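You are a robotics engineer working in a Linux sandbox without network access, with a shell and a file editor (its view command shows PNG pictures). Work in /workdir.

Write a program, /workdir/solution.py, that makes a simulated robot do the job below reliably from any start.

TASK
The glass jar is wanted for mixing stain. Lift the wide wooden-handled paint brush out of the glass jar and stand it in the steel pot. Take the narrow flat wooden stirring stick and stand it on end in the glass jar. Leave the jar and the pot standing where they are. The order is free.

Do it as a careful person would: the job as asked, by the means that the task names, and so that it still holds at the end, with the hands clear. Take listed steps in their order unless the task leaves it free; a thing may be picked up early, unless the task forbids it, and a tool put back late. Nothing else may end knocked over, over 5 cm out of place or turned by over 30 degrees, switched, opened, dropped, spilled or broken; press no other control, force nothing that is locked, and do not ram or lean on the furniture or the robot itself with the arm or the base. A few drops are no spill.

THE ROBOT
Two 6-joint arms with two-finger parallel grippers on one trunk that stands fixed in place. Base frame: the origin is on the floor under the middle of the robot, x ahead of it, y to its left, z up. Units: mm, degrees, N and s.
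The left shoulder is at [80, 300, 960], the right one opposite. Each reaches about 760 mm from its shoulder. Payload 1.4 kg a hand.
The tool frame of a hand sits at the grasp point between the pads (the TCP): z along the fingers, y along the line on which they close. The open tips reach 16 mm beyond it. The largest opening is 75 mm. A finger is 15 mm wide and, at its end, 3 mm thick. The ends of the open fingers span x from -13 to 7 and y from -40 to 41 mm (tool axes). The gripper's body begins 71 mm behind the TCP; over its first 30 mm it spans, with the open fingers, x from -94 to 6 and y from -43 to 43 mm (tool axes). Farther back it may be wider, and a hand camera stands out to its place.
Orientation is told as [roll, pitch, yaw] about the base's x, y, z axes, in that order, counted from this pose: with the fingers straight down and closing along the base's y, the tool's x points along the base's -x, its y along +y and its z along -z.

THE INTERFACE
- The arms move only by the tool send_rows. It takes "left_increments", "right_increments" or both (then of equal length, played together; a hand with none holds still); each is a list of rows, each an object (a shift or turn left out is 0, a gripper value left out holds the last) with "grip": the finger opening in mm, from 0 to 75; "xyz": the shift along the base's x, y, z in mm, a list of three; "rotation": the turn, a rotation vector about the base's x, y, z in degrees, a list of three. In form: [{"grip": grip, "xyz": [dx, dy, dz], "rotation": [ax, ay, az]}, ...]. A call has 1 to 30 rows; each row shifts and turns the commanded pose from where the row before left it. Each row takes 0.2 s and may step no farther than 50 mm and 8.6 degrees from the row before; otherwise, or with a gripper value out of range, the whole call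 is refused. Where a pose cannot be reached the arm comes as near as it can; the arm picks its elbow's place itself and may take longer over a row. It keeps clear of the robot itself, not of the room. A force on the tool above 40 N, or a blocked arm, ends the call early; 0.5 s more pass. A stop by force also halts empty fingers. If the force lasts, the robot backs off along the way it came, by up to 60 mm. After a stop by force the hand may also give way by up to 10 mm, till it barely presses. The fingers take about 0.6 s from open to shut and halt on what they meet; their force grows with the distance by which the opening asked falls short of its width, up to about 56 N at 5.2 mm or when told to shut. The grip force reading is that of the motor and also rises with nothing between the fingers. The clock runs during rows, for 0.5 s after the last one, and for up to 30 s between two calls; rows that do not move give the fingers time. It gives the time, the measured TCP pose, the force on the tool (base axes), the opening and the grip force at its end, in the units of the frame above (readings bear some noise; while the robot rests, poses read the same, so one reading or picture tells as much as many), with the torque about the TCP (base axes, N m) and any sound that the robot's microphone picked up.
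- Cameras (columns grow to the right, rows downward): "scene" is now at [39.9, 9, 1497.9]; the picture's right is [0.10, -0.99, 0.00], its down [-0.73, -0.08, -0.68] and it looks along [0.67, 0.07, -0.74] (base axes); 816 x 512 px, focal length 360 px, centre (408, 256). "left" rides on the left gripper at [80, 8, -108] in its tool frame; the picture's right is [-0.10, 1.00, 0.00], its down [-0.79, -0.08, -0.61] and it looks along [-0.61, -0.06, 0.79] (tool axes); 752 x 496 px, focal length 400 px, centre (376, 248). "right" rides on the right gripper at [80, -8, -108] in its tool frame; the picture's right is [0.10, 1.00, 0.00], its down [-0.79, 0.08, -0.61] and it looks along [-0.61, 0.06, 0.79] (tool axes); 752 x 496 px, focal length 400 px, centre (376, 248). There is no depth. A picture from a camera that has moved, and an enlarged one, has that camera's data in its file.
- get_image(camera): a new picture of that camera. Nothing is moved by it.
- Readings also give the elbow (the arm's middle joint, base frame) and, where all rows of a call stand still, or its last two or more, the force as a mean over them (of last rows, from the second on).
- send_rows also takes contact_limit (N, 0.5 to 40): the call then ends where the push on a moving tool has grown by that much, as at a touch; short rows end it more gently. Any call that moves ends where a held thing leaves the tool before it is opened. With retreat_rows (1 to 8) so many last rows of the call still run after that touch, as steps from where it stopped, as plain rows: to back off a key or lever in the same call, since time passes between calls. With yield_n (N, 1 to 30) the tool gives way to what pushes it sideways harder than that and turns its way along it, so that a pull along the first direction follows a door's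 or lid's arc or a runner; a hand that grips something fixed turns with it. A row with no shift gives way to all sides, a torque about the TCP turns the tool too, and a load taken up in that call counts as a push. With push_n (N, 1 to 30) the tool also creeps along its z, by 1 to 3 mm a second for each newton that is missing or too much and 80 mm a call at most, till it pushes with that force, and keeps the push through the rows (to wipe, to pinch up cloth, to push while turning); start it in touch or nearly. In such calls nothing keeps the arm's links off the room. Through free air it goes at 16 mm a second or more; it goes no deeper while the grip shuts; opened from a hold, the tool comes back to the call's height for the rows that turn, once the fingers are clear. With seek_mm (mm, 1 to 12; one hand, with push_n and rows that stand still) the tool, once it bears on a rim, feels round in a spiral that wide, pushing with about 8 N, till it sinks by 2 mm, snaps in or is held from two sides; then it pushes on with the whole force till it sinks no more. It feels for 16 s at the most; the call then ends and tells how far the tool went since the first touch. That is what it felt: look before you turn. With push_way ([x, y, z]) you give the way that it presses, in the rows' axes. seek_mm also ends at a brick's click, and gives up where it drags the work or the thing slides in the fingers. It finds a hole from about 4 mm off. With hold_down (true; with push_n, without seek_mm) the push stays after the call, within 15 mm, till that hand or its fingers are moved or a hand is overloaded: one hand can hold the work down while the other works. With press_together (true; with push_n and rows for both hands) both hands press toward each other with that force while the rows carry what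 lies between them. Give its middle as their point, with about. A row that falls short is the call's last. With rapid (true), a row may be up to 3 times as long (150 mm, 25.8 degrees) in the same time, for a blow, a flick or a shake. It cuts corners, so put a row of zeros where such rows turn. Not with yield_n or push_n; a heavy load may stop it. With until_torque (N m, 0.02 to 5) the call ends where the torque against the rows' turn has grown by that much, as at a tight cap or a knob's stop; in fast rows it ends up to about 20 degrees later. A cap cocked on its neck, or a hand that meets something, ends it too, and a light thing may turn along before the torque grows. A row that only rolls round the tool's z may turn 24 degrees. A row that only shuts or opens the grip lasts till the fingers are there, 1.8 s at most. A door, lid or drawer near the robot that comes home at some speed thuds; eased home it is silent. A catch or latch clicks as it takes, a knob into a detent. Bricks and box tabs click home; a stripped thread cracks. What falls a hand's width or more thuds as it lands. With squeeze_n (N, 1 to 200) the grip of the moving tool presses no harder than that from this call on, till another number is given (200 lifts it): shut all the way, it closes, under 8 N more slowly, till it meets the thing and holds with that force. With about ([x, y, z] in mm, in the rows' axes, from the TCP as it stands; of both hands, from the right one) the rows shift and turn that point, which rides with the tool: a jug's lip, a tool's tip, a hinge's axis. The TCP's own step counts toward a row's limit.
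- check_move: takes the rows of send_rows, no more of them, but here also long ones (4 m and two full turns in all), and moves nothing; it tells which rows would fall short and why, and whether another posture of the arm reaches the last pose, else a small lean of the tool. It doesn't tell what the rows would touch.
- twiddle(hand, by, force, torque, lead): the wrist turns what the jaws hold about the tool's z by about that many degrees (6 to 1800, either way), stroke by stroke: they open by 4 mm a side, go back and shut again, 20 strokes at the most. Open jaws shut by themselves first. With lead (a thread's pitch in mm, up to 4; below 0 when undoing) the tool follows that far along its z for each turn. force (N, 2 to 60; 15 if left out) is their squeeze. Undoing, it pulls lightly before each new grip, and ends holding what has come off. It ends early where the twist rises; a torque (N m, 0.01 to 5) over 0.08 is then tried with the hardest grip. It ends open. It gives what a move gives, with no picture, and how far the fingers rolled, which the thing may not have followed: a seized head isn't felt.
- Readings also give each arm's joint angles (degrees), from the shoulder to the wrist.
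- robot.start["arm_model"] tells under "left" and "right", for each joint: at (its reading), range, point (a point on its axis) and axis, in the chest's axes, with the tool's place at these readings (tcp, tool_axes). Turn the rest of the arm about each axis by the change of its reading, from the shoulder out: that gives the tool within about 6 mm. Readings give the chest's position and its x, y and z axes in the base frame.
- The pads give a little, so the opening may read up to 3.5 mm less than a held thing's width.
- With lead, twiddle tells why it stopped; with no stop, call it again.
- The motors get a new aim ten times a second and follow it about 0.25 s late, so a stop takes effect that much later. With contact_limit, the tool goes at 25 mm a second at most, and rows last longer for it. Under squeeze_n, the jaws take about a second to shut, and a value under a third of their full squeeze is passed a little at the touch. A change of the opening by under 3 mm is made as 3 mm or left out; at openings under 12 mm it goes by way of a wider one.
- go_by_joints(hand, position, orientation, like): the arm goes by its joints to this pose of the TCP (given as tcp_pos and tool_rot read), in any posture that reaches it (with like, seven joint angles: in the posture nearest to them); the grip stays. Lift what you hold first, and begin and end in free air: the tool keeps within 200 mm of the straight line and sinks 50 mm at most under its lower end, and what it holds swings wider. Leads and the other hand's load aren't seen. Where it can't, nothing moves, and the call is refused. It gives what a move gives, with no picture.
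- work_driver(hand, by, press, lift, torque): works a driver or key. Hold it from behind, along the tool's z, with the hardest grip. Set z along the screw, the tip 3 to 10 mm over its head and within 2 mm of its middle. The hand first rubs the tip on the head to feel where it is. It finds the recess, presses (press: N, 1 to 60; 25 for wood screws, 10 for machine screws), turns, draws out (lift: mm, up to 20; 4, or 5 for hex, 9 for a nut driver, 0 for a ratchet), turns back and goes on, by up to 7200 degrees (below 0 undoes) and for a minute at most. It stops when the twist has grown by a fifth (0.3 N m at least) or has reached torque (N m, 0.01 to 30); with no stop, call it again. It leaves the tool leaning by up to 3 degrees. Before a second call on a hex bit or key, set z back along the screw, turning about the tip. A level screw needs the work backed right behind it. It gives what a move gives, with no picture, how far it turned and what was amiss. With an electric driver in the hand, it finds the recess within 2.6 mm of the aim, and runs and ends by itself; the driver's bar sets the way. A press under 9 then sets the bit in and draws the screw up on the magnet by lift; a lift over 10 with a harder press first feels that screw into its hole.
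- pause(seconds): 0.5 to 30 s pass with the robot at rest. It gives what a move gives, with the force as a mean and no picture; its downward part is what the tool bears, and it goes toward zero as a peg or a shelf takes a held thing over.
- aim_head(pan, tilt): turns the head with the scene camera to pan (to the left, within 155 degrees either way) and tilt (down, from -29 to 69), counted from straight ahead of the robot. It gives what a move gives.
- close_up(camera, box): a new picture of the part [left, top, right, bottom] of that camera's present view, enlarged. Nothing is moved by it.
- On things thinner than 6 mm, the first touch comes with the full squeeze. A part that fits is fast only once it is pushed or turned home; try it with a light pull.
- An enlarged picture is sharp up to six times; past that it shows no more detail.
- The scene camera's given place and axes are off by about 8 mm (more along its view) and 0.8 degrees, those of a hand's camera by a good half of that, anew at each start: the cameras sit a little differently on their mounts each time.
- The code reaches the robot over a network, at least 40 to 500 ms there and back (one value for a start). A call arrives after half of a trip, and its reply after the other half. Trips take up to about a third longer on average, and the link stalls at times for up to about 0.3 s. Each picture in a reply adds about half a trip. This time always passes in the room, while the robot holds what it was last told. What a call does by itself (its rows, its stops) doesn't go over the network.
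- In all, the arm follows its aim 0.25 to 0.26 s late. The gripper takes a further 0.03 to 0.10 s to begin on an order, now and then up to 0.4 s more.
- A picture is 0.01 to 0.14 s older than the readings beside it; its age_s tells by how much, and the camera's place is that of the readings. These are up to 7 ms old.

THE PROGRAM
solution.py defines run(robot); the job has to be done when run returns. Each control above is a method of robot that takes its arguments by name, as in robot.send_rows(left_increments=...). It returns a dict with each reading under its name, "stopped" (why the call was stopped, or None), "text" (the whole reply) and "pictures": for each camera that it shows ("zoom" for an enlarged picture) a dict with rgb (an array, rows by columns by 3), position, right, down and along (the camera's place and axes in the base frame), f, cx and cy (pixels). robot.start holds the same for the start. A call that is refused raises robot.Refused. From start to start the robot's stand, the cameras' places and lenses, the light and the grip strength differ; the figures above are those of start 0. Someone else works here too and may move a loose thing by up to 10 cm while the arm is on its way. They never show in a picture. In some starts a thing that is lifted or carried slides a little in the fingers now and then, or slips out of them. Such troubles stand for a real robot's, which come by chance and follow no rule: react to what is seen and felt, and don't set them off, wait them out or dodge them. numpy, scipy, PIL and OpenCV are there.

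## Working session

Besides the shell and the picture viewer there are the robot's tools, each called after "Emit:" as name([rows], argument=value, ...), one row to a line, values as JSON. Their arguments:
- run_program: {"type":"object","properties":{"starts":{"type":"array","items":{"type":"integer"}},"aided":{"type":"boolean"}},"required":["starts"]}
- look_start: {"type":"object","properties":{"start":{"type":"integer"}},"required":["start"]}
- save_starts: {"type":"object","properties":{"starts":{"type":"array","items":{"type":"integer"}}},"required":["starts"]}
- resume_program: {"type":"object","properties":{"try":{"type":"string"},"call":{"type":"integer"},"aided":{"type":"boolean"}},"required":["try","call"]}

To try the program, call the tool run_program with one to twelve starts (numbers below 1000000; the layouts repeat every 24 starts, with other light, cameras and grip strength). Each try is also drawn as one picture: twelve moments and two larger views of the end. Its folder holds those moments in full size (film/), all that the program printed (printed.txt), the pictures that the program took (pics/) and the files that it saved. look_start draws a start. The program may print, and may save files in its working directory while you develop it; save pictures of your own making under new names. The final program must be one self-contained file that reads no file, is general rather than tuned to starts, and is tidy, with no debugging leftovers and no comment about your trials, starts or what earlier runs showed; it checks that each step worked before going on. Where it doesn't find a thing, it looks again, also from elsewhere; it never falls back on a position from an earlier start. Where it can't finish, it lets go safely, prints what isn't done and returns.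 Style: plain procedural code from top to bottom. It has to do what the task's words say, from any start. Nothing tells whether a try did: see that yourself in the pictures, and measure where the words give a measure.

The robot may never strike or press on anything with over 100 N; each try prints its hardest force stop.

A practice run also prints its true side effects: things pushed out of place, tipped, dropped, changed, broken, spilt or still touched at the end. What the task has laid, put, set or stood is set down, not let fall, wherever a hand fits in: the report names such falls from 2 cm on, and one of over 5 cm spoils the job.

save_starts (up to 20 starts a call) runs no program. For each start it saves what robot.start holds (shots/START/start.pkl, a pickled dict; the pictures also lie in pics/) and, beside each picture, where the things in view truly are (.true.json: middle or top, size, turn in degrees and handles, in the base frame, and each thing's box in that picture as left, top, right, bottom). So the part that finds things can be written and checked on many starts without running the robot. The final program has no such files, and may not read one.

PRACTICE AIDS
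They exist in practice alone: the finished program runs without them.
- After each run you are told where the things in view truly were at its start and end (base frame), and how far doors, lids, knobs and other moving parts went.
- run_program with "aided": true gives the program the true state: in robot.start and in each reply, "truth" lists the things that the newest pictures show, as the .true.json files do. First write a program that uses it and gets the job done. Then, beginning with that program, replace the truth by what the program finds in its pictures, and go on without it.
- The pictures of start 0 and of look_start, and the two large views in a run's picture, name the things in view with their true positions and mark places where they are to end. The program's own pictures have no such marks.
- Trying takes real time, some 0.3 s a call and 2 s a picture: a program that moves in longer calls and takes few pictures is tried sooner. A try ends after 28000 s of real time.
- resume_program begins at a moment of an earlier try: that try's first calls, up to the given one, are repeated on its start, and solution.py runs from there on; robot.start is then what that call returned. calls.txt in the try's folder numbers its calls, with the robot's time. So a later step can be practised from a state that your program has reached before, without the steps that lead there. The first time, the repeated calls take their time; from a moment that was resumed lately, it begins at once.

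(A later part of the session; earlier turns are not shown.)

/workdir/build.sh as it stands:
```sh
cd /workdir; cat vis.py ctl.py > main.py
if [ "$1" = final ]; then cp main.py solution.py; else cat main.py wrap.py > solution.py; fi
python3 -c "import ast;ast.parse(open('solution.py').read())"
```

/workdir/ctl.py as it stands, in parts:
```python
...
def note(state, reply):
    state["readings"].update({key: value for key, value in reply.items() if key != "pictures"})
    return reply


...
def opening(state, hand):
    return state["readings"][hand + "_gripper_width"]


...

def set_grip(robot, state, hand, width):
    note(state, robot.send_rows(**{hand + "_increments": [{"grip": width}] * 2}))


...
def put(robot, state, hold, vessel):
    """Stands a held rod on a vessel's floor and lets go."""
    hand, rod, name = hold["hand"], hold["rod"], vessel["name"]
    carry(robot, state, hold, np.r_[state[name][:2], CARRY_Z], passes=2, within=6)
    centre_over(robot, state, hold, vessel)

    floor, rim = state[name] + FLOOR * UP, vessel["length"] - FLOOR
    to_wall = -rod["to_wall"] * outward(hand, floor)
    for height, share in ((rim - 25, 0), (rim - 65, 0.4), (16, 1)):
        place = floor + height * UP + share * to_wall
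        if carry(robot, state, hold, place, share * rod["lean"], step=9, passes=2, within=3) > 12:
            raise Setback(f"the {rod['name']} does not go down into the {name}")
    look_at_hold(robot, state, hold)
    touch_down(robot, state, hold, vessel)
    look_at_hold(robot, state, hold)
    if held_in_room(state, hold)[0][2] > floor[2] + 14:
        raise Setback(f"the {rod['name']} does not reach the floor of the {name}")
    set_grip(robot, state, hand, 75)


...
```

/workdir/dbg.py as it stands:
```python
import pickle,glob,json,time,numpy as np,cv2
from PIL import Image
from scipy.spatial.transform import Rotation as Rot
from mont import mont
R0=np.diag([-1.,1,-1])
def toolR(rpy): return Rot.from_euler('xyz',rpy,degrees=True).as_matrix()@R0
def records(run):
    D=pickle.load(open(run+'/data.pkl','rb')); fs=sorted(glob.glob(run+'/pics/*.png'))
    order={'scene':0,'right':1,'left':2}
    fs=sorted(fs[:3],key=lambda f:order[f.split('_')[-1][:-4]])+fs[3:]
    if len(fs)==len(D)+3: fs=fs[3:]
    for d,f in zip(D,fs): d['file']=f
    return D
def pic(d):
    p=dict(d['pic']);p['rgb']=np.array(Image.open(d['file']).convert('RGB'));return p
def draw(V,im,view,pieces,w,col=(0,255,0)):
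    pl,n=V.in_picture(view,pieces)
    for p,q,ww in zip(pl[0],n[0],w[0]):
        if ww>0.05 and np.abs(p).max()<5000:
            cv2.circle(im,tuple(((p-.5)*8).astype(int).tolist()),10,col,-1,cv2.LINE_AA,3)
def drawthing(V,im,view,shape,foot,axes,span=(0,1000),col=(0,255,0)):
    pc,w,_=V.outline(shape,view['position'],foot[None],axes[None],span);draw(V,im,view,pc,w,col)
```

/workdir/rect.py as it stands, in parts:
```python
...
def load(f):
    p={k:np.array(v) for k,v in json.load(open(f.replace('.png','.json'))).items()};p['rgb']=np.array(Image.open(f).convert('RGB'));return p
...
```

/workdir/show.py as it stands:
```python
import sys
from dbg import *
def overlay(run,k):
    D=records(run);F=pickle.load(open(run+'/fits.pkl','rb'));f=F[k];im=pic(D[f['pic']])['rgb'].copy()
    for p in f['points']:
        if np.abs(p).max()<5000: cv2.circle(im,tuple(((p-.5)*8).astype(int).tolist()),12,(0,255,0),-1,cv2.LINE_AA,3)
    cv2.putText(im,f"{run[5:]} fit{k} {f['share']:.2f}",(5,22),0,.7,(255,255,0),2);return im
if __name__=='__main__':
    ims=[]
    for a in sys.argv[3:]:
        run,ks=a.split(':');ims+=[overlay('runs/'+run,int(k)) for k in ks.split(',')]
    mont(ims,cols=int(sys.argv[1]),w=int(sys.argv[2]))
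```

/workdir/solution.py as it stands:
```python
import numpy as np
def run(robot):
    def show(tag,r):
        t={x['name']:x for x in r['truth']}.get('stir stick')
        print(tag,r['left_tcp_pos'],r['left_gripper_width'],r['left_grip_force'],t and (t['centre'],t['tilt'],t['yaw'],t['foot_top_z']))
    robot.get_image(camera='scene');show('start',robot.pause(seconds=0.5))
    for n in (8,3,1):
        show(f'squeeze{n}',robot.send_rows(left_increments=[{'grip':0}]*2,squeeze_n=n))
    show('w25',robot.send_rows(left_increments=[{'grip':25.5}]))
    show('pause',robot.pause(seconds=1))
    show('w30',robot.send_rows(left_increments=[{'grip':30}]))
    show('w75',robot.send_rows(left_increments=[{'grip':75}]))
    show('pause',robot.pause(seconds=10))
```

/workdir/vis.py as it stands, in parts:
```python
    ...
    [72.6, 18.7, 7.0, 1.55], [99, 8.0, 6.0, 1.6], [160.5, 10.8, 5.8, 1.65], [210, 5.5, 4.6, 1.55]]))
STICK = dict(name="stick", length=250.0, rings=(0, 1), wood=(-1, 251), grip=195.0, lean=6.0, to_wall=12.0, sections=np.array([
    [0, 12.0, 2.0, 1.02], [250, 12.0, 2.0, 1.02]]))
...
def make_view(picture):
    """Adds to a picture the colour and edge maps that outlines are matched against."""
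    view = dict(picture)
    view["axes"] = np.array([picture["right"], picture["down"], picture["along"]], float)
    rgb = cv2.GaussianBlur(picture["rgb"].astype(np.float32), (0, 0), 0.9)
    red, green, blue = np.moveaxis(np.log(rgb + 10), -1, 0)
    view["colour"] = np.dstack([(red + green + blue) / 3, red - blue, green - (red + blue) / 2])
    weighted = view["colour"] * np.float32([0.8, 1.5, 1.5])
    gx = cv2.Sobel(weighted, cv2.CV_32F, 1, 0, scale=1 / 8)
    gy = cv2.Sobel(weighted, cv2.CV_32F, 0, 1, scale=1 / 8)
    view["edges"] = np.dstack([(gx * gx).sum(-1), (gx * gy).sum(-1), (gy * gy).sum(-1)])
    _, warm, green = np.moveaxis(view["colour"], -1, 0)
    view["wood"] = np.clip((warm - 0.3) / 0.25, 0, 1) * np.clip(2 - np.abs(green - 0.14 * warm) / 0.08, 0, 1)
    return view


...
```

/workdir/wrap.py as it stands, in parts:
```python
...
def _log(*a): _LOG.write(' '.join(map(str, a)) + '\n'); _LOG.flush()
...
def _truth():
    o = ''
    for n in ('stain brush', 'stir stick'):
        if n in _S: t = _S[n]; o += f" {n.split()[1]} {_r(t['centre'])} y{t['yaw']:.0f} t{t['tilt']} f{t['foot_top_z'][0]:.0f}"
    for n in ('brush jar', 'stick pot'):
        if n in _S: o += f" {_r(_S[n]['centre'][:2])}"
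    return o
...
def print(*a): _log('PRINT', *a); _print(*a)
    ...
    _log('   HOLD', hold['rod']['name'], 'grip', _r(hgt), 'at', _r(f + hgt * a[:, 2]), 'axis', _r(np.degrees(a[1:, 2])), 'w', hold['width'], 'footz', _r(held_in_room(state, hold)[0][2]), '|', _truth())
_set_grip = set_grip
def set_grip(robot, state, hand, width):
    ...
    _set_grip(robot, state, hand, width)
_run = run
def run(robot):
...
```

Emit:
resume_program(try="011_start10", call=94, aided=true)

```text
start 10: the program ran to its end; ended at 155 s after 10 calls; force stops 0; side effects: none; picture: runs/013_start10/film.png
truly, at the start (base frame, mm): stain brush middle [600.0, 130.0, 959.0], turned -90.0 degrees; stick pot middle [600.0, -30.0, 915.0], turned -90.0 degrees; stir stick middle [575.0, -30.0, 975.0], turned -90.0 degrees; brush jar middle [600.0, 130.0, 905.0], turned -90.0 degrees; toe kick block middle [735.0, 290.0, 869.0], turned -90.0 degrees; drawer liner panel middle [760.0, -290.0, 856.0], turned -90.0 degrees; staple gun middle [780.0, -150.0, 894.0], turned -82.0 degrees; staple gun lever middle [779.0, -150.0, 967.0], turned to -0.0 degrees (shut 0.0, open 19.0); wall cleat middle [725.0, 580.0, 869.0], turned -88.0 degrees
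truly, at the end (base frame, mm): stain brush middle [585.0, -41.0, 958.0], turned -57.0 degrees; stick pot middle [600.0, -30.0, 915.0], turned -90.0 degrees; stir stick middle [570.0, 137.0, 977.0], turned -105.0 degrees; brush jar middle [600.0, 130.0, 905.0], turned -90.0 degrees; toe kick block middle [735.0, 290.0, 869.0], turned -90.0 degrees; felted display panel middle [760.0, 10.0, 859.0], turned -92.0 degrees; staple gun lever middle [779.0, -150.0, 967.0], turned to -0.0 degrees (shut 0.0, open 19.0); shelf pin rail middle [860.0, 280.0, 859.0], turned -87.0 degrees; staple gun middle [780.0, -150.0, 894.0], turned -82.0 degrees; marked shelf middle [915.0, 20.0, 859.0], turned -89.0 degrees; drawer liner panel middle [760.0, -290.0, 856.0], turned -90.0 degrees; hand brush middle [975.0, 300.0, 889.0], turned -86.0 degrees
truly, parts that move: staple gun lever turns from 0 (shut) to 19 (open) degrees: -0 at the start, -0 to -0 on the way, -0 at the end
start [588.4, 132.7, 1038.6] 21.8 56.3 ([576.0, 134.0, 978.0], 9, -108.0, [854.0, 1102.0])
squeeze8 [588.5, 132.8, 1038.6] 22.4 9.4 ([576.0, 134.0, 978.0], 9, -108.0, [854.0, 1102.0])
squeeze3 [588.5, 132.9, 1038.6] 22.4 5.8 ([576.0, 134.0, 978.0], 9, -108.0, [854.0, 1102.0])
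squeeze1 [588.6, 133.4, 1038.4] 22.4 6.0 ([576.0, 134.0, 978.0], 9, -108.0, [854.0, 1102.0])
w25 [588.0, 132.8, 1034.3] 25.5 0.0 ([570.0, 137.0, 977.0], 12, -105.0, [854.0, 1099.0])
pause [588.0, 132.8, 1034.3] 25.5 0.1 ([570.0, 137.0, 977.0], 12, -105.0, [854.0, 1099.0])
w30 [587.9, 132.3, 1034.3] 29.4 0.1 ([570.0, 137.0, 977.0], 12, -105.0, [854.0, 1099.0])
w75 [587.6, 132.8, 1032.4] 75.0 0.0 ([570.0, 137.0, 977.0], 12, -105.0, [854.0, 1099.0])
pause [587.6, 132.8, 1032.5] 75.0 0.0 ([570.0, 137.0, 977.0], 12, -105.0, [854.0, 1099.0])
```

```bash
cd /workdir && for d in runs/01[01]_*; do echo -n "$d "; grep HOLD $d/log.txt | awk '{printf "%s%s/%s ", substr($2,1,1),$4,$13}'; echo; done
python3 - <<'E'
s=open('vis.py').read()
s=s.replace('''    _, warm, green = np.moveaxis(view["colour"], -1, 0)
    view["wood"] = np.clip((warm - 0.3) / 0.25, 0, 1) * np.clip(2 - np.abs(green - 0.14 * warm) / 0.08, 0, 1)
''','''    warm, green = colour[..., 1], colour[..., 2] - 0.14 * colour[..., 1]
    warm, green = warm - min(np.percentile(warm, 10), 0.15), green - np.median(green[warm <= np.median(warm)])
    view["wood"] = np.clip((warm - 0.25) / 0.22, 0, 1) * np.clip(2 - np.abs(green) / 0.08, 0, 1)
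''').replace('view["colour"] = np.dstack','colour = np.dstack').replace('weighted = view["colour"] *','weighted = colour *')
s=s.replace('lean=6.0, to_wall=12.0','lean=5.0, to_wall=16.0')
open('vis.py','w').write(s)
s=open('ctl.py').read()
s=s.replace('''def set_grip(robot, state, hand, width):
    note(state, robot.send_rows(**{hand + "_increments": [{"grip": width}] * 2}))
''','''def set_grip(robot, state, hand, width, squeeze=200):
    note(state, robot.send_rows(**{hand + "_increments": [{"grip": width}] * 2}, squeeze_n=squeeze))


def let_go(robot, state, hand):
    """Opens a hand by degrees, so that what it held settles without a kick."""
    for squeeze in (8, 2):
        set_grip(robot, state, hand, 0, squeeze)
    set_grip(robot, state, hand, opening(state, hand) + 3.2, 2)
    set_grip(robot, state, hand, 75)
''')
s=s.replace('''floor of the {name}")
    set_grip(robot, state, hand, 75)''','''floor of the {name}")
    let_go(robot, state, hand)''')
open('ctl.py','w').write(s)
s=open('wrap.py').read()
a=s.index('_set_grip = ');b=s.index('_run = run')
s=s[:a]+'''_let_go = let_go
def let_go(robot, state, hand):
    _log('OPEN', hand, '|', _truth())
    _let_go(robot, state, hand)
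'''+s[b:]
open('wrap.py','w').write(s)
E
sh build.sh dev
```

```text
runs/010_start0 s197/21.7 s197/21.8 b157/20.7 b156/20.9 b156/20.9 b156/20.8 b156/20.8 b156/20.8 b156/20.8 s198/21.8 s199/21.8 s198/21.8 s198/21.8 
runs/010_start1 s194/22.0 s194/22.0 b154/20.5 b167/17.6 b170/17.6 b169/17.6 b168/17.6 b170/17.6 b171/17.6 s195/22.0 s195/22.0 s193/22.0 s191/22.0 
runs/010_start2 s192/21.7 s192/21.7 b154/20.6 b153/21.0 b153/21.0 b153/21.0 b153/21.0 b153/21.0 s193/21.7 s192/21.7 s191/21.7 s191/21.7 
runs/010_start3 s193/21.8 s194/21.8 b154/20.3 b154/20.4 b155/20.4 b155/20.4 b155/20.4 b155/20.4 b158/20.4 s196/21.8 s196/21.8 s195/21.8 s195/21.8 
runs/011_start10 s195/21.8 s196/21.8 b154/20.2 b155/20.2 b155/20.2 b155/20.2 b155/20.2 b155/20.2 s197/21.8 s198/21.8 s198/21.8 
runs/011_start11 s196/21.8 s195/21.8 b154/20.0 b154/20.3 b154/20.3 b154/20.3 b152/20.3 b154/20.2 s195/21.8 s195/21.8 s194/21.8 s193/21.8 
runs/011_start12 s195/22.0 s196/22.0 b153/20.0 b155/20.2 b155/20.2 b155/20.2 b158/20.2 b158/20.2 s196/22.0 s196/22.0 s195/22.0 s194/22.0 
runs/011_start13 
runs/011_start14 s194/21.8 s193/21.8 b152/20.5 b153/21.0 b152/21.0 b153/21.0 b152/21.0 b152/21.0 s194/21.8 s194/21.8 s194/21.8 s193/21.8 
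runs/011_start15 s195/21.7 s195/21.7 b154/20.1 b155/20.1 b155/20.1 b155/20.1 b155/20.1 s197/21.7 s197/21.7 s197/21.7 s196/21.7 
runs/011_start16 s194/22.1 s199/22.1 b148/21.4 b150/21.8 b150/21.8 b150/21.8 b150/21.8 b151/21.8 b151/21.8 s198/22.1 s197/22.1 s196/22.1 s194/22.1 
runs/011_start9 s196/21.3 s194/21.3 b154/19.9 b156/19.9 b157/19.9 b157/19.9 b157/19.9 b158/19.9 s194/21.3 s193/21.3 s192/21.3 s191/21.3 s191/21.3 
```

Emit:
run_program(starts=[13,17,18,19,20,21,22,23], aided=true)

```text
start 13: the program ran to its end; ended at 170 s after 106 calls; force stops 0; side effects: none; picture: runs/014_start13/film.png
truly, at the start (base frame, mm): stain brush middle [550.0, 80.0, 959.0], turned -90.0 degrees; stick pot middle [550.0, -80.0, 915.0], turned -90.0 degrees; stir stick middle [525.0, -80.0, 975.0], turned -90.0 degrees; brush jar middle [550.0, 80.0, 905.0], turned -90.0 degrees; toe kick block middle [685.0, 240.0, 869.0], turned -90.0 degrees; drawer liner panel middle [710.0, -340.0, 856.0], turned -90.0 degrees; staple gun middle [730.0, -200.0, 894.0], turned -82.0 degrees; staple gun lever middle [729.0, -200.0, 967.0], turned to -0.0 degrees (shut 0.0, open 19.0); wall cleat middle [675.0, 530.0, 869.0], turned -88.0 degrees; felted display panel middle [710.0, -40.0, 859.0], turned -92.0 degrees; shelf pin rail middle [810.0, 230.0, 859.0], turned -87.0 degrees; screw gun plug middle [780.0, -535.0, 853.0], turned 110.0 degrees
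truly, at the end (base frame, mm): stain brush middle [535.0, -91.0, 958.0], turned -63.0 degrees; stick pot middle [550.0, -80.0, 915.0], turned -90.0 degrees; stir stick middle [523.0, 94.0, 978.0], turned -116.0 degrees; brush jar middle [550.0, 80.0, 905.0], turned -90.0 degrees; nail middle [695.0, 290.0, 898.0], slid to 0.0 (shut 0.0, open 14.0); toe kick block middle [685.0, 240.0, 869.0], turned -90.0 degrees; nail middle [695.0, 190.0, 898.0], slid to 0.0 (shut 0.0, open 14.0); staple gun lever middle [729.0, -200.0, 967.0], turned to -0.0 degrees (shut 0.0, open 19.0); staple gun middle [730.0, -200.0, 894.0], turned -82.0 degrees; drawer liner panel middle [710.0, -340.0, 856.0], turned -90.0 degrees; wall cleat middle [675.0, 530.0, 869.0], turned -88.0 degrees
truly, parts that move: staple gun lever turns from 0 (shut) to 19 (open) degrees: -0 at the start, -0 to -0 on the way, -0 at the end; nail slides from 0 (shut) to 14 (open) mm: 0 at the start, 0 to 0 on the way, 0 at the end
lost stick
done: [True, True]

start 17: the program crashed; ended at 58 s after 39 calls; force stops 0; side effects: brush jar tipped; brush jar was pushed out of place; stir stick is still touched; picture: runs/014_start17/film.png
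truly, at the start (base frame, mm): stain brush middle [550.0, 80.0, 959.0], turned -90.0 degrees; stick pot middle [550.0, -80.0, 915.0], turned -90.0 degrees; stir stick middle [525.0, -80.0, 975.0], turned -90.0 degrees; brush jar middle [550.0, 80.0, 905.0], turned -90.0 degrees; toe kick block middle [685.0, 240.0, 869.0], turned -90.0 degrees; drawer liner panel middle [710.0, -340.0, 856.0], turned -90.0 degrees; staple gun middle [730.0, -200.0, 894.0], turned -82.0 degrees; staple gun lever middle [729.0, -200.0, 967.0], turned to -0.0 degrees (shut 0.0, open 19.0); wall cleat middle [675.0, 530.0, 869.0], turned -88.0 degrees; felted display panel middle [710.0, -40.0, 859.0], turned -92.0 degrees; shelf pin rail middle [810.0, 230.0, 859.0], turned -87.0 degrees; screw gun plug middle [780.0, -535.0, 853.0], turned 110.0 degrees
truly, at the end (base frame, mm): stain brush middle [620.0, -86.0, 863.0], turned -160.0 degrees; stick pot middle [549.0, -81.0, 915.0], turned -91.0 degrees; stir stick middle [488.0, 275.0, 1125.0], turned -2.0 degrees; brush jar middle [590.0, -3.0, 884.0], turned -150.0 degrees; nail middle [695.0, 290.0, 898.0], slid to 0.0 (shut 0.0, open 14.0); nail middle [695.0, 190.0, 898.0], slid to 0.0 (shut 0.0, open 14.0); toe kick block middle [685.0, 240.0, 869.0], turned -90.0 degrees; staple gun lever middle [729.0, -200.0, 967.0], turned to -0.0 degrees (shut 0.0, open 19.0); staple gun middle [730.0, -200.0, 894.0], turned -82.0 degrees; drawer liner panel middle [710.0, -340.0, 856.0], turned -90.0 degrees
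truly, parts that move: staple gun lever turns from 0 (shut) to 19 (open) degrees: -0 at the start, -0 to -0 on the way, -0 at the end; nail slides from 0 (shut) to 14 (open) mm: 0 at the start, 0 to 0 on the way, 0 at the end; screw slides from 0 (shut) to 16 (open) mm: 0 at the start, 0 to 0 on the way, 0 at the end
setback: the jar is not to be seen
Traceback (most recent call last):
  File "solution.py", line 674, in run
    pose = locate(robot, state, job, other)
  File "solution.py", line 646, in locate
    pose = look_into(robot, state, job["rod"], vessel)
  File "solution.py", line 455, in look_into
    view = look_at_vessel(robot, state, vessel)
  File "solution.py", line 450, in look_at_vessel
    raise Setback(f"the {name} is not to be seen")
<run_path>.Setback: the jar is not to be seen

During handling of the above exception, another exception occurred:

Traceback (most recent call last):
  File "solution.py", line 757, in run
    try: _run(_Proxy(robot))
         ~~~~^^^^^^^^^^^^^^^
  File "solution.py", line 696, in run
    locate(robot, state, job, other)
    ~~~~~~^^^^^^^^^^^^^^^^^^^^^^^^^^
  File "solution.py", line 646, in locate
    pose = look_into(robot, state, job["rod"], vessel)
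  File "solution.py", line 455, in look_into
    view = look_at_vessel(robot, state, vessel)
  File "solution.py", line 450, in look_at_vessel
    raise Setback(f"the {name} is not to be seen")
<run_path>.Setback: the jar is not to be seen

start 18: the program ran to its end; ended at 181 s after 112 calls; force stops 0; side effects: none; picture: runs/014_start18/film.png
truly, at the start (base frame, mm): stain brush middle [600.0, 130.0, 959.0], turned -90.0 degrees; stick pot middle [600.0, -30.0, 915.0], turned -90.0 degrees; stir stick middle [575.0, -30.0, 975.0], turned -90.0 degrees; brush jar middle [600.0, 130.0, 905.0], turned -90.0 degrees; toe kick block middle [735.0, 290.0, 869.0], turned -90.0 degrees; drawer liner panel middle [760.0, -290.0, 856.0], turned -90.0 degrees; staple gun middle [780.0, -150.0, 894.0], turned -82.0 degrees; staple gun lever middle [779.0, -150.0, 967.0], turned to -0.0 degrees (shut 0.0, open 19.0); wall cleat middle [725.0, 580.0, 869.0], turned -88.0 degrees
truly, at the end (base frame, mm): stain brush middle [583.0, -35.0, 958.0], turned -65.0 degrees; stick pot middle [600.0, -30.0, 915.0], turned -90.0 degrees; stir stick middle [570.0, 137.0, 977.0], turned -104.0 degrees; brush jar middle [600.0, 130.0, 905.0], turned -90.0 degrees; nail middle [745.0, 340.0, 898.0], slid to 0.0 (shut 0.0, open 14.0); nail middle [745.0, 240.0, 898.0], slid to 0.0 (shut 0.0, open 14.0); drawer liner panel middle [760.0, -290.0, 856.0], turned -90.0 degrees; toe kick block middle [735.0, 290.0, 869.0], turned -90.0 degrees; staple gun lever middle [779.0, -150.0, 967.0], turned to -0.0 degrees (shut 0.0, open 19.0); staple gun middle [780.0, -150.0, 894.0], turned -82.0 degrees
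truly, parts that move: staple gun lever turns from 0 (shut) to 19 (open) degrees: -0 at the start, -0 to -0 on the way, -0 at the end; nail slides from 0 (shut) to 14 (open) mm: 0 at the start, 0 to 0 on the way, 0 at the end
done: [True, True]

start 19: the program ran to its end; ended at 169 s after 105 calls; force stops 0; side effects: none; picture: runs/014_start19/film.png
truly, at the start (base frame, mm): stain brush middle [600.0, 80.0, 959.0], turned -90.0 degrees; stick pot middle [600.0, -80.0, 915.0], turned -90.0 degrees; stir stick middle [575.0, -80.0, 975.0], turned -90.0 degrees; brush jar middle [600.0, 80.0, 905.0], turned -90.0 degrees; toe kick block middle [735.0, 240.0, 869.0], turned -90.0 degrees; drawer liner panel middle [760.0, -340.0, 856.0], turned -90.0 degrees; staple gun middle [780.0, -200.0, 894.0], turned -82.0 degrees; wall cleat middle [725.0, 530.0, 869.0], turned -88.0 degrees; staple gun lever middle [779.0, -200.0, 967.0], turned to -0.0 degrees (shut 0.0, open 19.0); felted display panel middle [760.0, -40.0, 859.0], turned -92.0 degrees
truly, at the end (base frame, mm): stain brush middle [604.0, -80.0, 959.0], turned -67.0 degrees; stick pot middle [600.0, -80.0, 915.0], turned -90.0 degrees; stir stick middle [571.0, 89.0, 977.0], turned -108.0 degrees; brush jar middle [600.0, 80.0, 905.0], turned -90.0 degrees; nail middle [745.0, 290.0, 898.0], slid to 0.0 (shut 0.0, open 14.0); toe kick block middle [735.0, 240.0, 869.0], turned -90.0 degrees; staple gun lever middle [779.0, -200.0, 967.0], turned to -0.0 degrees (shut 0.0, open 19.0); nail middle [745.0, 190.0, 898.0], slid to 0.0 (shut 0.0, open 14.0); staple gun middle [780.0, -200.0, 894.0], turned -82.0 degrees; drawer liner panel middle [760.0, -340.0, 856.0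], turned -90.0 degrees
truly, parts that move: staple gun lever turns from 0 (shut) to 19 (open) degrees: -0 at the start, -0 to -0 on the way, -0 at the end; nail slides from 0 (shut) to 14 (open) mm: 0 at the start, 0 to 0 on the way, 0 at the end; spray adhesive button slides from 0 (shut) to 3 (open) mm: -0 at the start, -0 to -0 on the way, -0 at the end
done: [True, True]

start 20: the program ran to its end; ended at 149 s after 111 calls; force stops 0; side effects: none; picture: runs/014_start20/film.png
truly, at the start (base frame, mm): stain brush middle [650.0, 80.0, 959.0], turned -90.0 degrees; stick pot middle [650.0, -80.0, 915.0], turned -90.0 degrees; stir stick middle [625.0, -80.0, 975.0], turned -90.0 degrees; brush jar middle [650.0, 80.0, 905.0], turned -90.0 degrees; toe kick block middle [785.0, 240.0, 869.0], turned -90.0 degrees; drawer liner panel middle [810.0, -340.0, 856.0], turned -90.0 degrees; staple gun middle [830.0, -200.0, 894.0], turned -82.0 degrees; wall cleat middle [775.0, 530.0, 869.0], turned -88.0 degrees; staple gun lever middle [829.0, -200.0, 967.0], turned to -0.0 degrees (shut 0.0, open 19.0)
truly, at the end (base frame, mm): stain brush middle [654.0, -78.0, 959.0], turned -66.0 degrees; stick pot middle [650.0, -80.0, 915.0], turned -90.0 degrees; stir stick middle [623.0, 94.0, 978.0], turned -114.0 degrees; brush jar middle [649.0, 80.0, 905.0], turned -90.0 degrees; nail middle [795.0, 290.0, 898.0], slid to 0.0 (shut 0.0, open 14.0); toe kick block middle [785.0, 240.0, 869.0], turned -90.0 degrees; nail middle [795.0, 190.0, 898.0], slid to 0.0 (shut 0.0, open 14.0); staple gun lever middle [829.0, -200.0, 967.0], turned to -0.0 degrees (shut 0.0, open 19.0)
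truly, parts that move: staple gun lever turns from 0 (shut) to 19 (open) degrees: -0 at the start, -0 to -0 on the way, -0 at the end; nail slides from 0 (shut) to 14 (open) mm: 0 at the start, 0 to 0 on the way, 0 at the end; spray adhesive button slides from 0 (shut) to 3 (open) mm: -0 at the start, -0 to -0 on the way, -0 at the end
done: [True, True]

start 21: the program ran to its end; ended at 145 s after 106 calls; force stops 0; side effects: none; picture: runs/014_start21/film.png
truly, at the start (base frame, mm): stain brush middle [550.0, 80.0, 959.0], turned -90.0 degrees; stick pot middle [550.0, -80.0, 915.0], turned -90.0 degrees; stir stick middle [525.0, -80.0, 975.0], turned -90.0 degrees; brush jar middle [550.0, 80.0, 905.0], turned -90.0 degrees; toe kick block middle [685.0, 240.0, 869.0], turned -90.0 degrees; drawer liner panel middle [710.0, -340.0, 856.0], turned -90.0 degrees; staple gun middle [730.0, -200.0, 894.0], turned -82.0 degrees; staple gun lever middle [729.0, -200.0, 967.0], turned to -0.0 degrees (shut 0.0, open 19.0); wall cleat middle [675.0, 530.0, 869.0], turned -88.0 degrees; felted display panel middle [710.0, -40.0, 859.0], turned -92.0 degrees; shelf pin rail middle [810.0, 230.0, 859.0], turned -87.0 degrees
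truly, at the end (base frame, mm): stain brush middle [554.0, -78.0, 959.0], turned -65.0 degrees; stick pot middle [551.0, -81.0, 915.0], turned -89.0 degrees; stir stick middle [521.0, 89.0, 977.0], turned -108.0 degrees; brush jar middle [550.0, 80.0, 905.0], turned -91.0 degrees; staple gun lever middle [729.0, -200.0, 967.0], turned to -0.0 degrees (shut 0.0, open 19.0); staple gun middle [730.0, -200.0, 894.0], turned -82.0 degrees; drawer liner panel middle [710.0, -340.0, 856.0], turned -90.0 degrees; nail middle [695.0, 290.0, 898.0], slid to 0.0 (shut 0.0, open 14.0); toe kick block middle [685.0, 240.0, 869.0], turned -90.0 degrees; nail middle [695.0, 190.0, 898.0], slid to 0.0 (shut 0.0, open 14.0); wall cleat middle [675.0, 530.0, 869.0], turned -88.0 degrees; felted display panel middle [710.0, -40.0, 859.0], turned -92.0 degrees
truly, parts that move: staple gun lever turns from 0 (shut) to 19 (open) degrees: -0 at the start, -0 to -0 on the way, -0 at the end; nail slides from 0 (shut) to 14 (open) mm: 0 at the start, 0 to 0 on the way, 0 at the end; spray adhesive button slides from 0 (shut) to 3 (open) mm: -0 at the start, -0 to -0 on the way, -0 at the end
done: [True, True]

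start 22: the program ran to its end; ended at 143 s after 104 calls; force stops 0; side effects: none; picture: runs/014_start22/film.png
truly, at the start (base frame, mm): stain brush middle [600.0, 130.0, 959.0], turned -90.0 degrees; stick pot middle [600.0, -30.0, 915.0], turned -90.0 degrees; stir stick middle [575.0, -30.0, 975.0], turned -90.0 degrees; brush jar middle [600.0, 130.0, 905.0], turned -90.0 degrees; toe kick block middle [735.0, 290.0, 869.0], turned -90.0 degrees; drawer liner panel middle [760.0, -290.0, 856.0], turned -90.0 degrees; staple gun middle [780.0, -150.0, 894.0], turned -82.0 degrees; staple gun lever middle [779.0, -150.0, 967.0], turned to -0.0 degrees (shut 0.0, open 19.0); wall cleat middle [725.0, 580.0, 869.0], turned -88.0 degrees
truly, at the end (base frame, mm): stain brush middle [605.0, -30.0, 959.0], turned -62.0 degrees; stick pot middle [600.0, -30.0, 915.0], turned -90.0 degrees; stir stick middle [576.0, 148.0, 979.0], turned -106.0 degrees; brush jar middle [600.0, 132.0, 905.0], turned -86.0 degrees; nail middle [745.0, 340.0, 898.0], slid to 0.0 (shut 0.0, open 14.0); nail middle [745.0, 240.0, 898.0], slid to 0.0 (shut 0.0, open 14.0); toe kick block middle [735.0, 290.0, 869.0], turned -90.0 degrees; staple gun lever middle [779.0, -150.0, 967.0], turned to -0.0 degrees (shut 0.0, open 19.0); drawer liner panel middle [760.0, -290.0, 856.0], turned -90.0 degrees; staple gun middle [780.0, -150.0, 894.0], turned -82.0 degrees
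truly, parts that move: staple gun lever turns from 0 (shut) to 19 (open) degrees: -0 at the start, -0 to -0 on the way, -0 at the end; nail slides from 0 (shut) to 14 (open) mm: 0 at the start, 0 to 0 on the way, 0 at the end
done: [True, True]

start 23: the program ran to its end; ended at 166 s after 115 calls; force stops 0; side effects: none; picture: runs/014_start23/film.png
truly, at the start (base frame, mm): stain brush middle [600.0, 80.0, 959.0], turned -90.0 degrees; stick pot middle [600.0, -80.0, 915.0], turned -90.0 degrees; stir stick middle [575.0, -80.0, 975.0], turned -90.0 degrees; brush jar middle [600.0, 80.0, 905.0], turned -90.0 degrees; toe kick block middle [735.0, 240.0, 869.0], turned -90.0 degrees; drawer liner panel middle [760.0, -340.0, 856.0], turned -90.0 degrees; staple gun middle [780.0, -200.0, 894.0], turned -82.0 degrees; wall cleat middle [725.0, 530.0, 869.0], turned -88.0 degrees; staple gun lever middle [779.0, -200.0, 967.0], turned to -0.0 degrees (shut 0.0, open 19.0); felted display panel middle [760.0, -40.0, 859.0], turned -92.0 degrees
truly, at the end (base frame, mm): stain brush middle [587.0, -91.0, 957.0], turned -64.0 degrees; stick pot middle [600.0, -80.0, 915.0], turned -90.0 degrees; stir stick middle [571.0, 90.0, 979.0], turned -110.0 degrees; brush jar middle [598.0, 79.0, 905.0], turned -92.0 degrees; nail middle [745.0, 290.0, 898.0], slid to 0.0 (shut 0.0, open 14.0); toe kick block middle [735.0, 240.0, 869.0], turned -90.0 degrees; nail middle [745.0, 190.0, 898.0], slid to 0.0 (shut 0.0, open 14.0); staple gun lever middle [779.0, -200.0, 967.0], turned to -0.0 degrees (shut 0.0, open 19.0); staple gun middle [780.0, -200.0, 894.0], turned -82.0 degrees; drawer liner panel middle [760.0, -340.0, 856.0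], turned -90.0 degrees; wall cleat middle [725.0, 530.0, 869.0], turned -88.0 degrees
truly, parts that move: staple gun lever turns from 0 (shut) to 19 (open) degrees: -0 at the start, -0 to -0 on the way, -0 at the end; nail slides from 0 (shut) to 14 (open) mm: 0 at the start, 0 to 0 on the way, 0 at the end
done: [True, True]
```

```bash
cd /workdir && sed -n '/fit7/,$p' runs/014_start17/log.txt | cut -c1-215 | head -40; python3 show.py 3 600 014_start17:8,9,10,11,12,13,14,15,16
```

```text
   fit7 pic9 locate>look_into>fit_standing>fit_thing [5.2, 0.4, -28.0, 0.6, 0.4] 0.90 (1.1s)
#15 24.1 take l [389, 0, 1050] F[-2, 3, -1] w74.9 | brush [550, 80, 959] y-90 t0 f854 stick [525, -80, 975] y-90 t15 f854 [550, 80] [550, -80] 
#16 26.4 take l [493, -8, 1046] F[-6, 1, 0] w74.9 | brush [567, 76, 959] y-97 t4 f854 stick [525, -80, 975] y-90 t15 f854 [560, 77] [550, -80] 
#17 27.5 take l [497, -4, 1044] F[-2, 0, 0] w74.9 | brush [584, 74, 957] y-99 t13 f853 stick [525, -80, 975] y-90 t15 f854 [561, 77] [550, -80] 
   fit8 pic10 take>fit_near>fit_thing [-0.4, 5.4, -1.4, 1.5, 0.1, -1.2] 0.98 (0.6s)
#19 30.3 take l [504, -48, 1043] F[-7, 3, -1] w74.9 | brush [602, 36, 957] y-100 t31 f857 stick [525, -80, 975] y-90 t15 f854 [570, 56] [550, -80] 
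#20 31.4 take l [503, -54, 1044] F[-6, 3, 0] w74.9 | brush [602, 36, 957] y-100 t31 f857 stick [525, -80, 975] y-90 t15 f854 [571, 56] [550, -80] 
   fit9 pic11 take>fit_near>fit_thing [-0.4, -0.9, 0.3, 1.0, 0.2, 0.1] 0.99 (0.5s)
#22 33.7 take l [502, -85, 1045] F[-5, 3, -1] w74.9 | brush [618, -88, 868] y-163 t93 f853 stick [524, -81, 975] y-90 t15 f854 [585, -4] [549, -81] 
   fit10 pic12 take>fit_near>fit_thing [-0.2, -0.3, -0.1, -0.4, 0.4, 0.3] 0.96 (0.4s)
#24 35.9 take>set_grip l [503, -85, 1046] F[-2, 2, 1] w2.9 | brush [620, -86, 863] y-160 t94 f841 stick [525, -81, 975] y-88 t15 f854 [590, -2] [549, -81] 
   fit11 pic13 take>look_at_hold>look_at_hold>fit_held>fit_near>fit_thing [0.0, 0.3, 0.1, -0.9, -0.1, -0.2] 0.90 (0.3s)
   HOLD stick grip 189 at [0, -1, -7] axis [0, 1] w 2.9 footz 861 |  brush [620, -86, 863] y-160 t94 f841 stick [525, -81, 975] y-88 t15 f854 [590, -2] [549, -81]
#26 42.4 lift_clear>carry l [521, -52, 1179] F[0, 0, -2] w2.9 | brush [620, -86, 863] y-160 t94 f841 stick [526, -56, 1105] y-36 t13 f981 [590, -3] [549, -81] 
#27 43.9 lift_clear>carry l [518, -52, 1196] F[3, -2, -2] w2.9 | brush [620, -86, 863] y-160 t94 f841 stick [524, -59, 1122] y-36 t14 f998 [590, -3] [549, -81] 
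   fit12 pic14 lift_clear>look_at_hold>look_at_hold>fit_held>fit_near>fit_thing [0.0, 0.3, 0.2, 0.5, -0.3, 0.1] 0.86 (0.3s)
   HOLD stick grip 193 at [0, -1, -7] axis [0, 0] w 2.9 footz 1006 |  brush [620, -86, 863] y-160 t94 f841 stick [524, -59, 1122] y-36 t14 f998 [590, -3] [549, -81]
#29 46.8 wait_aside>carry l [451, 7, 1215] F[1, -2, -1] w2.9 | brush [620, -86, 863] y-160 t94 f841 stick [448, 6, 1141] y-35 t7 f1016 [590, -3] [549, -81] 
#30 49.7 wait_aside>carry l [450, 168, 1208] F[3, -3, 2] w2.9 | brush [620, -86, 863] y-160 t94 f841 stick [446, 169, 1135] y-17 t6 f1009 [590, -3] [549, -81] 
#31 52.2 wait_aside>carry l [494, 274, 1197] F[-2, 0, -1] w2.9 | brush [620, -86, 863] y-160 t94 f841 stick [487, 274, 1125] y-2 t4 f999 [590, -3] [549, -81] 
   fit13 pic15 locate>look_into>look_at_vessel>fit_vessel [13.3, -2.4, 0.0] 0.19 (0.2s)
   fit14 pic16 locate>look_into>look_at_vessel>fit_vessel [106.9, 1.1, 0.0] 0.36 (0.4s)
   fit15 pic17 locate>look_into>look_at_vessel>fit_vessel [13.3, -2.4, 0.0] 0.19 (0.2s)
PRINT setback: the jar is not to be seen
#36 56.3 set_grip r [400, -300, 1084] F[0, 0, 0] w74.9 | brush [620, -86, 863] y-160 t94 f841 stick [487, 274, 1125] y-2 t4 f999 [590, -3] [549, -81] 
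   fit16 pic18 locate>look_into>look_at_vessel>fit_vessel [12.7, -2.4, 0.0] 0.19 (0.2s)
   fit17 pic19 locate>look_into>look_at_vessel>fit_vessel [107.0, 1.4, 0.0] 0.35 (0.4s)
   fit18 pic20 locate>look_into>look_at_vessel>fit_vessel [13.7, -2.4, 0.0] 0.19 (0.2s)
Traceback (most recent call last):
  File "solution.py", line 674, in run
    pose = locate(robot, state, job, other)
  File "solution.py", line 646, in locate
    pose = look_into(robot, state, job["rod"], vessel)
  File "solution.py", line 455, in look_into
    view = look_at_vessel(robot, state, vessel)
  File "solution.py", line 450, in look_at_vessel
    raise Setback(f"the {name} is not to be seen")
<run_path>.Setback: the jar is not to be seen

During handling of the above exception, another exception occurred:
```

View /workdir/m.png

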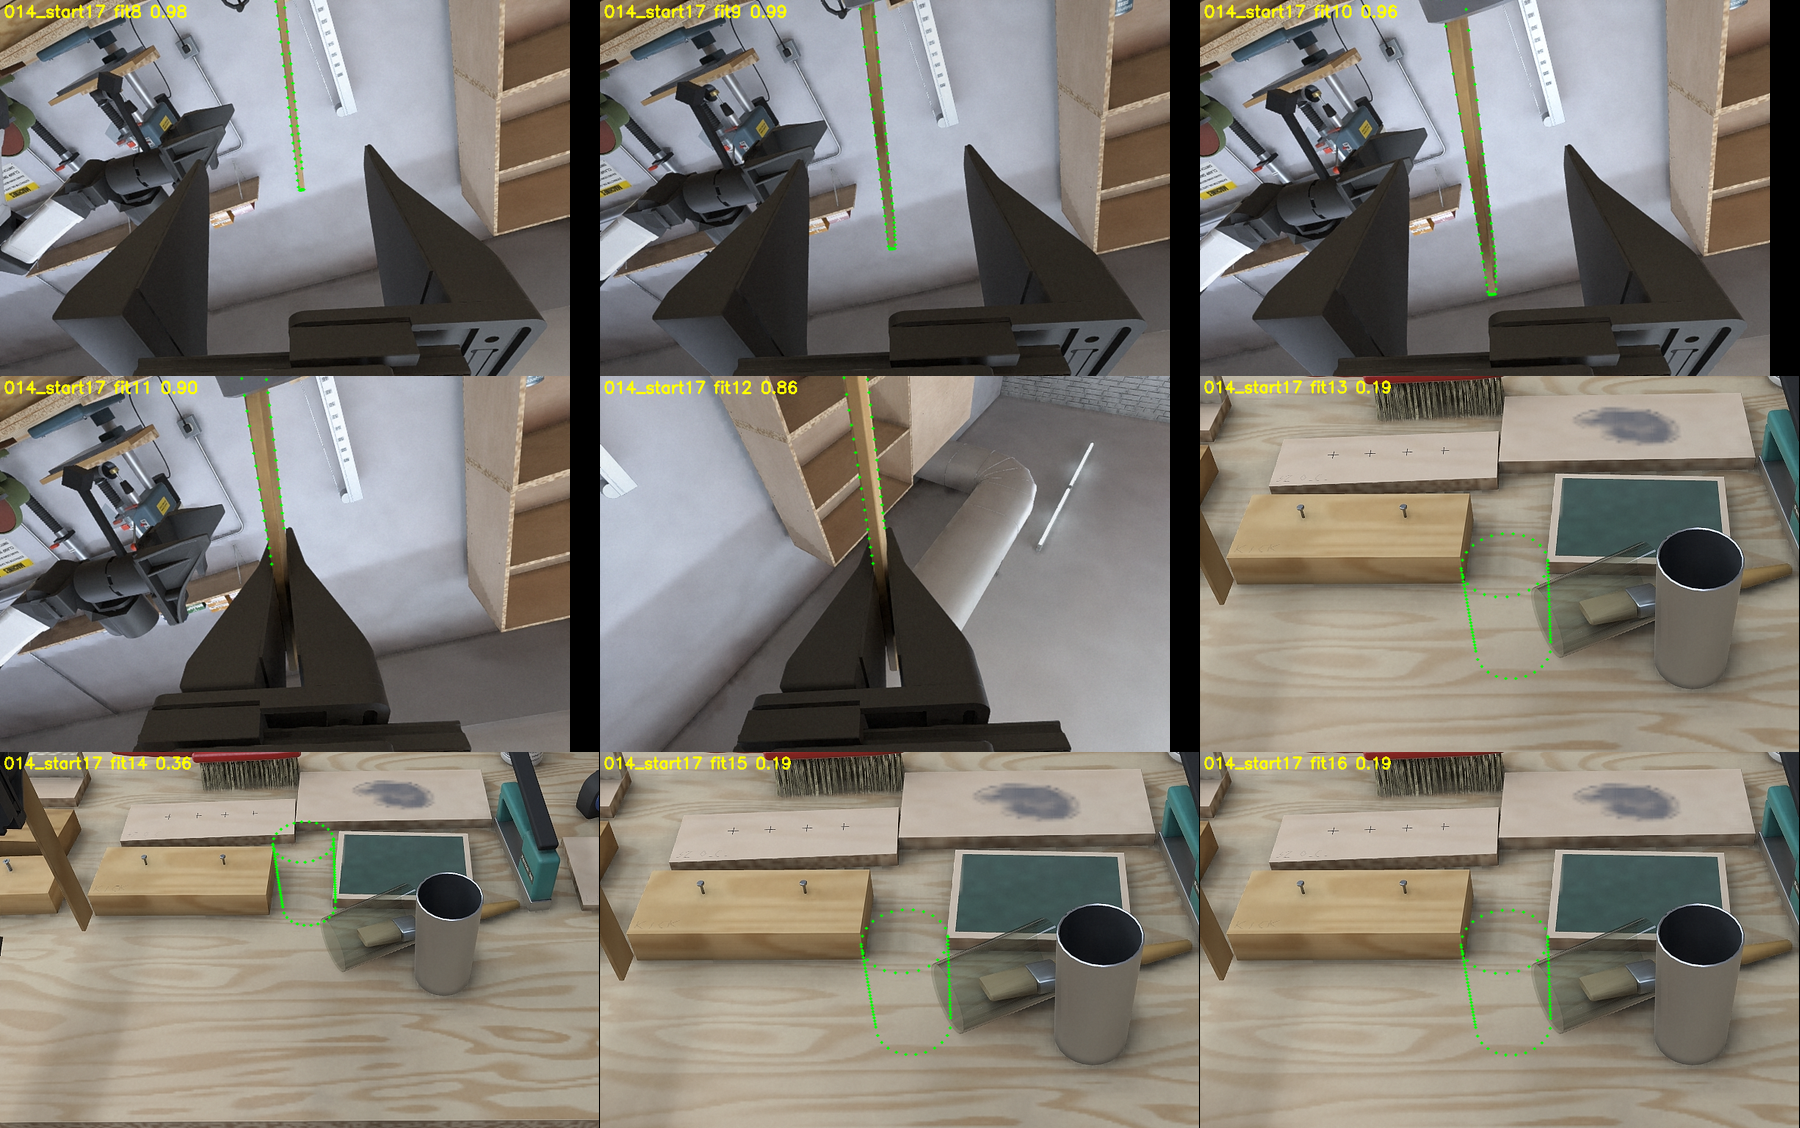

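```bash
cd /workdir
cat kin.py; python3 -c "
import pickle
s=pickle.load(open('shots/0/start.pkl','rb'))
m=s['arm_model']['left']
print(m)
"; sed -n '/OPEN left/,$p' runs/014_start13/log.txt | grep fit
```

```text
import numpy as np,pickle
from scipy.spatial.transform import Rotation as Rot
from scipy.optimize import least_squares
st=pickle.load(open('shots/0/start.pkl','rb'))
def fk(side,q):
    m=st['arm_model'][side]
    R=np.eye(3);t=np.zeros(3)
    for i in range(7):
        a=np.array(m['axis'][i]);p=np.array(m['point'][i])
        Ri=Rot.from_rotvec(a*np.radians(q[i]-m['at'][i])).as_matrix()
        t=t+R@(p-Ri@p);R=R@Ri
    return R@m['tcp']+t+[0,0,960],R@np.array(m['tool_axes']).T
def handR(az,pitch):
    a,p=np.radians([az,pitch])
    z=np.array([np.cos(p)*np.cos(a),np.cos(p)*np.sin(a),-np.sin(p)]);y=np.array([-np.sin(a),np.cos(a),0])
    return np.c_[np.cross(y,z),y,z]
def ik(side,P,R,q0=None):
    m=st['arm_model'][side];rg=np.array(m['range']);idx=[0,1,3,4,5,6]
    lo=rg[idx,0].copy();lo[2]=14
    def f(x):
        q=np.zeros(7);q[idx]=x;p,r=fk(side,q)
        return np.r_[p-P,Rot.from_matrix(r@R.T).as_rotvec()*300]
    s=least_squares(f,[10,20,80,0,90,0] if q0 is None else q0,bounds=(lo,rg[idx,1]))
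    return s.x,np.linalg.norm(s.fun)
if __name__=='__main__':
    print(fk('left',[6.1, -9.6, 0.0, 132.0, -1.1, 70.0, -12.4])[0])
    for P in [(650,-80,1160),(650,80,1160),(700,-100,1160),(750,-80,1160),(550,-80,1160),(550,80,1160)]:
        for pitch in (-20,-10,0,10,20,30):
            az=np.degrees(np.arctan2(P[1]-300,P[0]-60))
            o=[]
            for a in (az,0):
                q,e=ik('left',np.array(P),handR(a,pitch));o+=[q.round().astype(int),round(e)]
            print(P,pitch,*o)
{'at': [0.24, 26.7, 0.0, 93.21, 59.57, 90.38, -0.26], 'range': [[-148.0, 173.0], [-88.0, 118.0], [0.0, 0.0], [2.0, 175.0], [-88.0, 88.0], [2.0, 178.0], [-118.0, 118.0]], 'point': [[60.0, 300.0, -40.9], [80.0, 299.9, 0.0], [80.0, 299.9, 0.0], [198.6, 299.4, 235.9], [440.9, 298.4, 165.7], [481.1, 298.2, 92.1], [441.9, 298.6, 56.4]], 'axis': [[0.0, 0.0, -1.0], [0.0043, 1.0, 0.0], [0.0, 0.0, 0.0], [0.0043, 1.0, 0.0], [0.0043, 1.0, 0.0], [1.0, -0.0043, 0.0091], [-0.0091, -0.0066, 0.9999]], 'slides': [False, False, False, False, False, False, False], 'tcp': [399.1, 299.9, -75.0], 'tool_axes': [[-0.9999, 0.0088, -0.009], [0.0087, 0.9999, 0.0066], [0.0091, 0.0066, -0.9999]]}
   fit38 pic34 locate>look_into>look_at_vessel>fit_vessel [0.6, 0.5, -0.0] 0.72 (0.1s)
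   fit39 pic34 locate>look_into>fit_standing>fit_thing [-1.9, 4.4, -19.3, 16.1, -29.0] 0.48 (1.3s)
```

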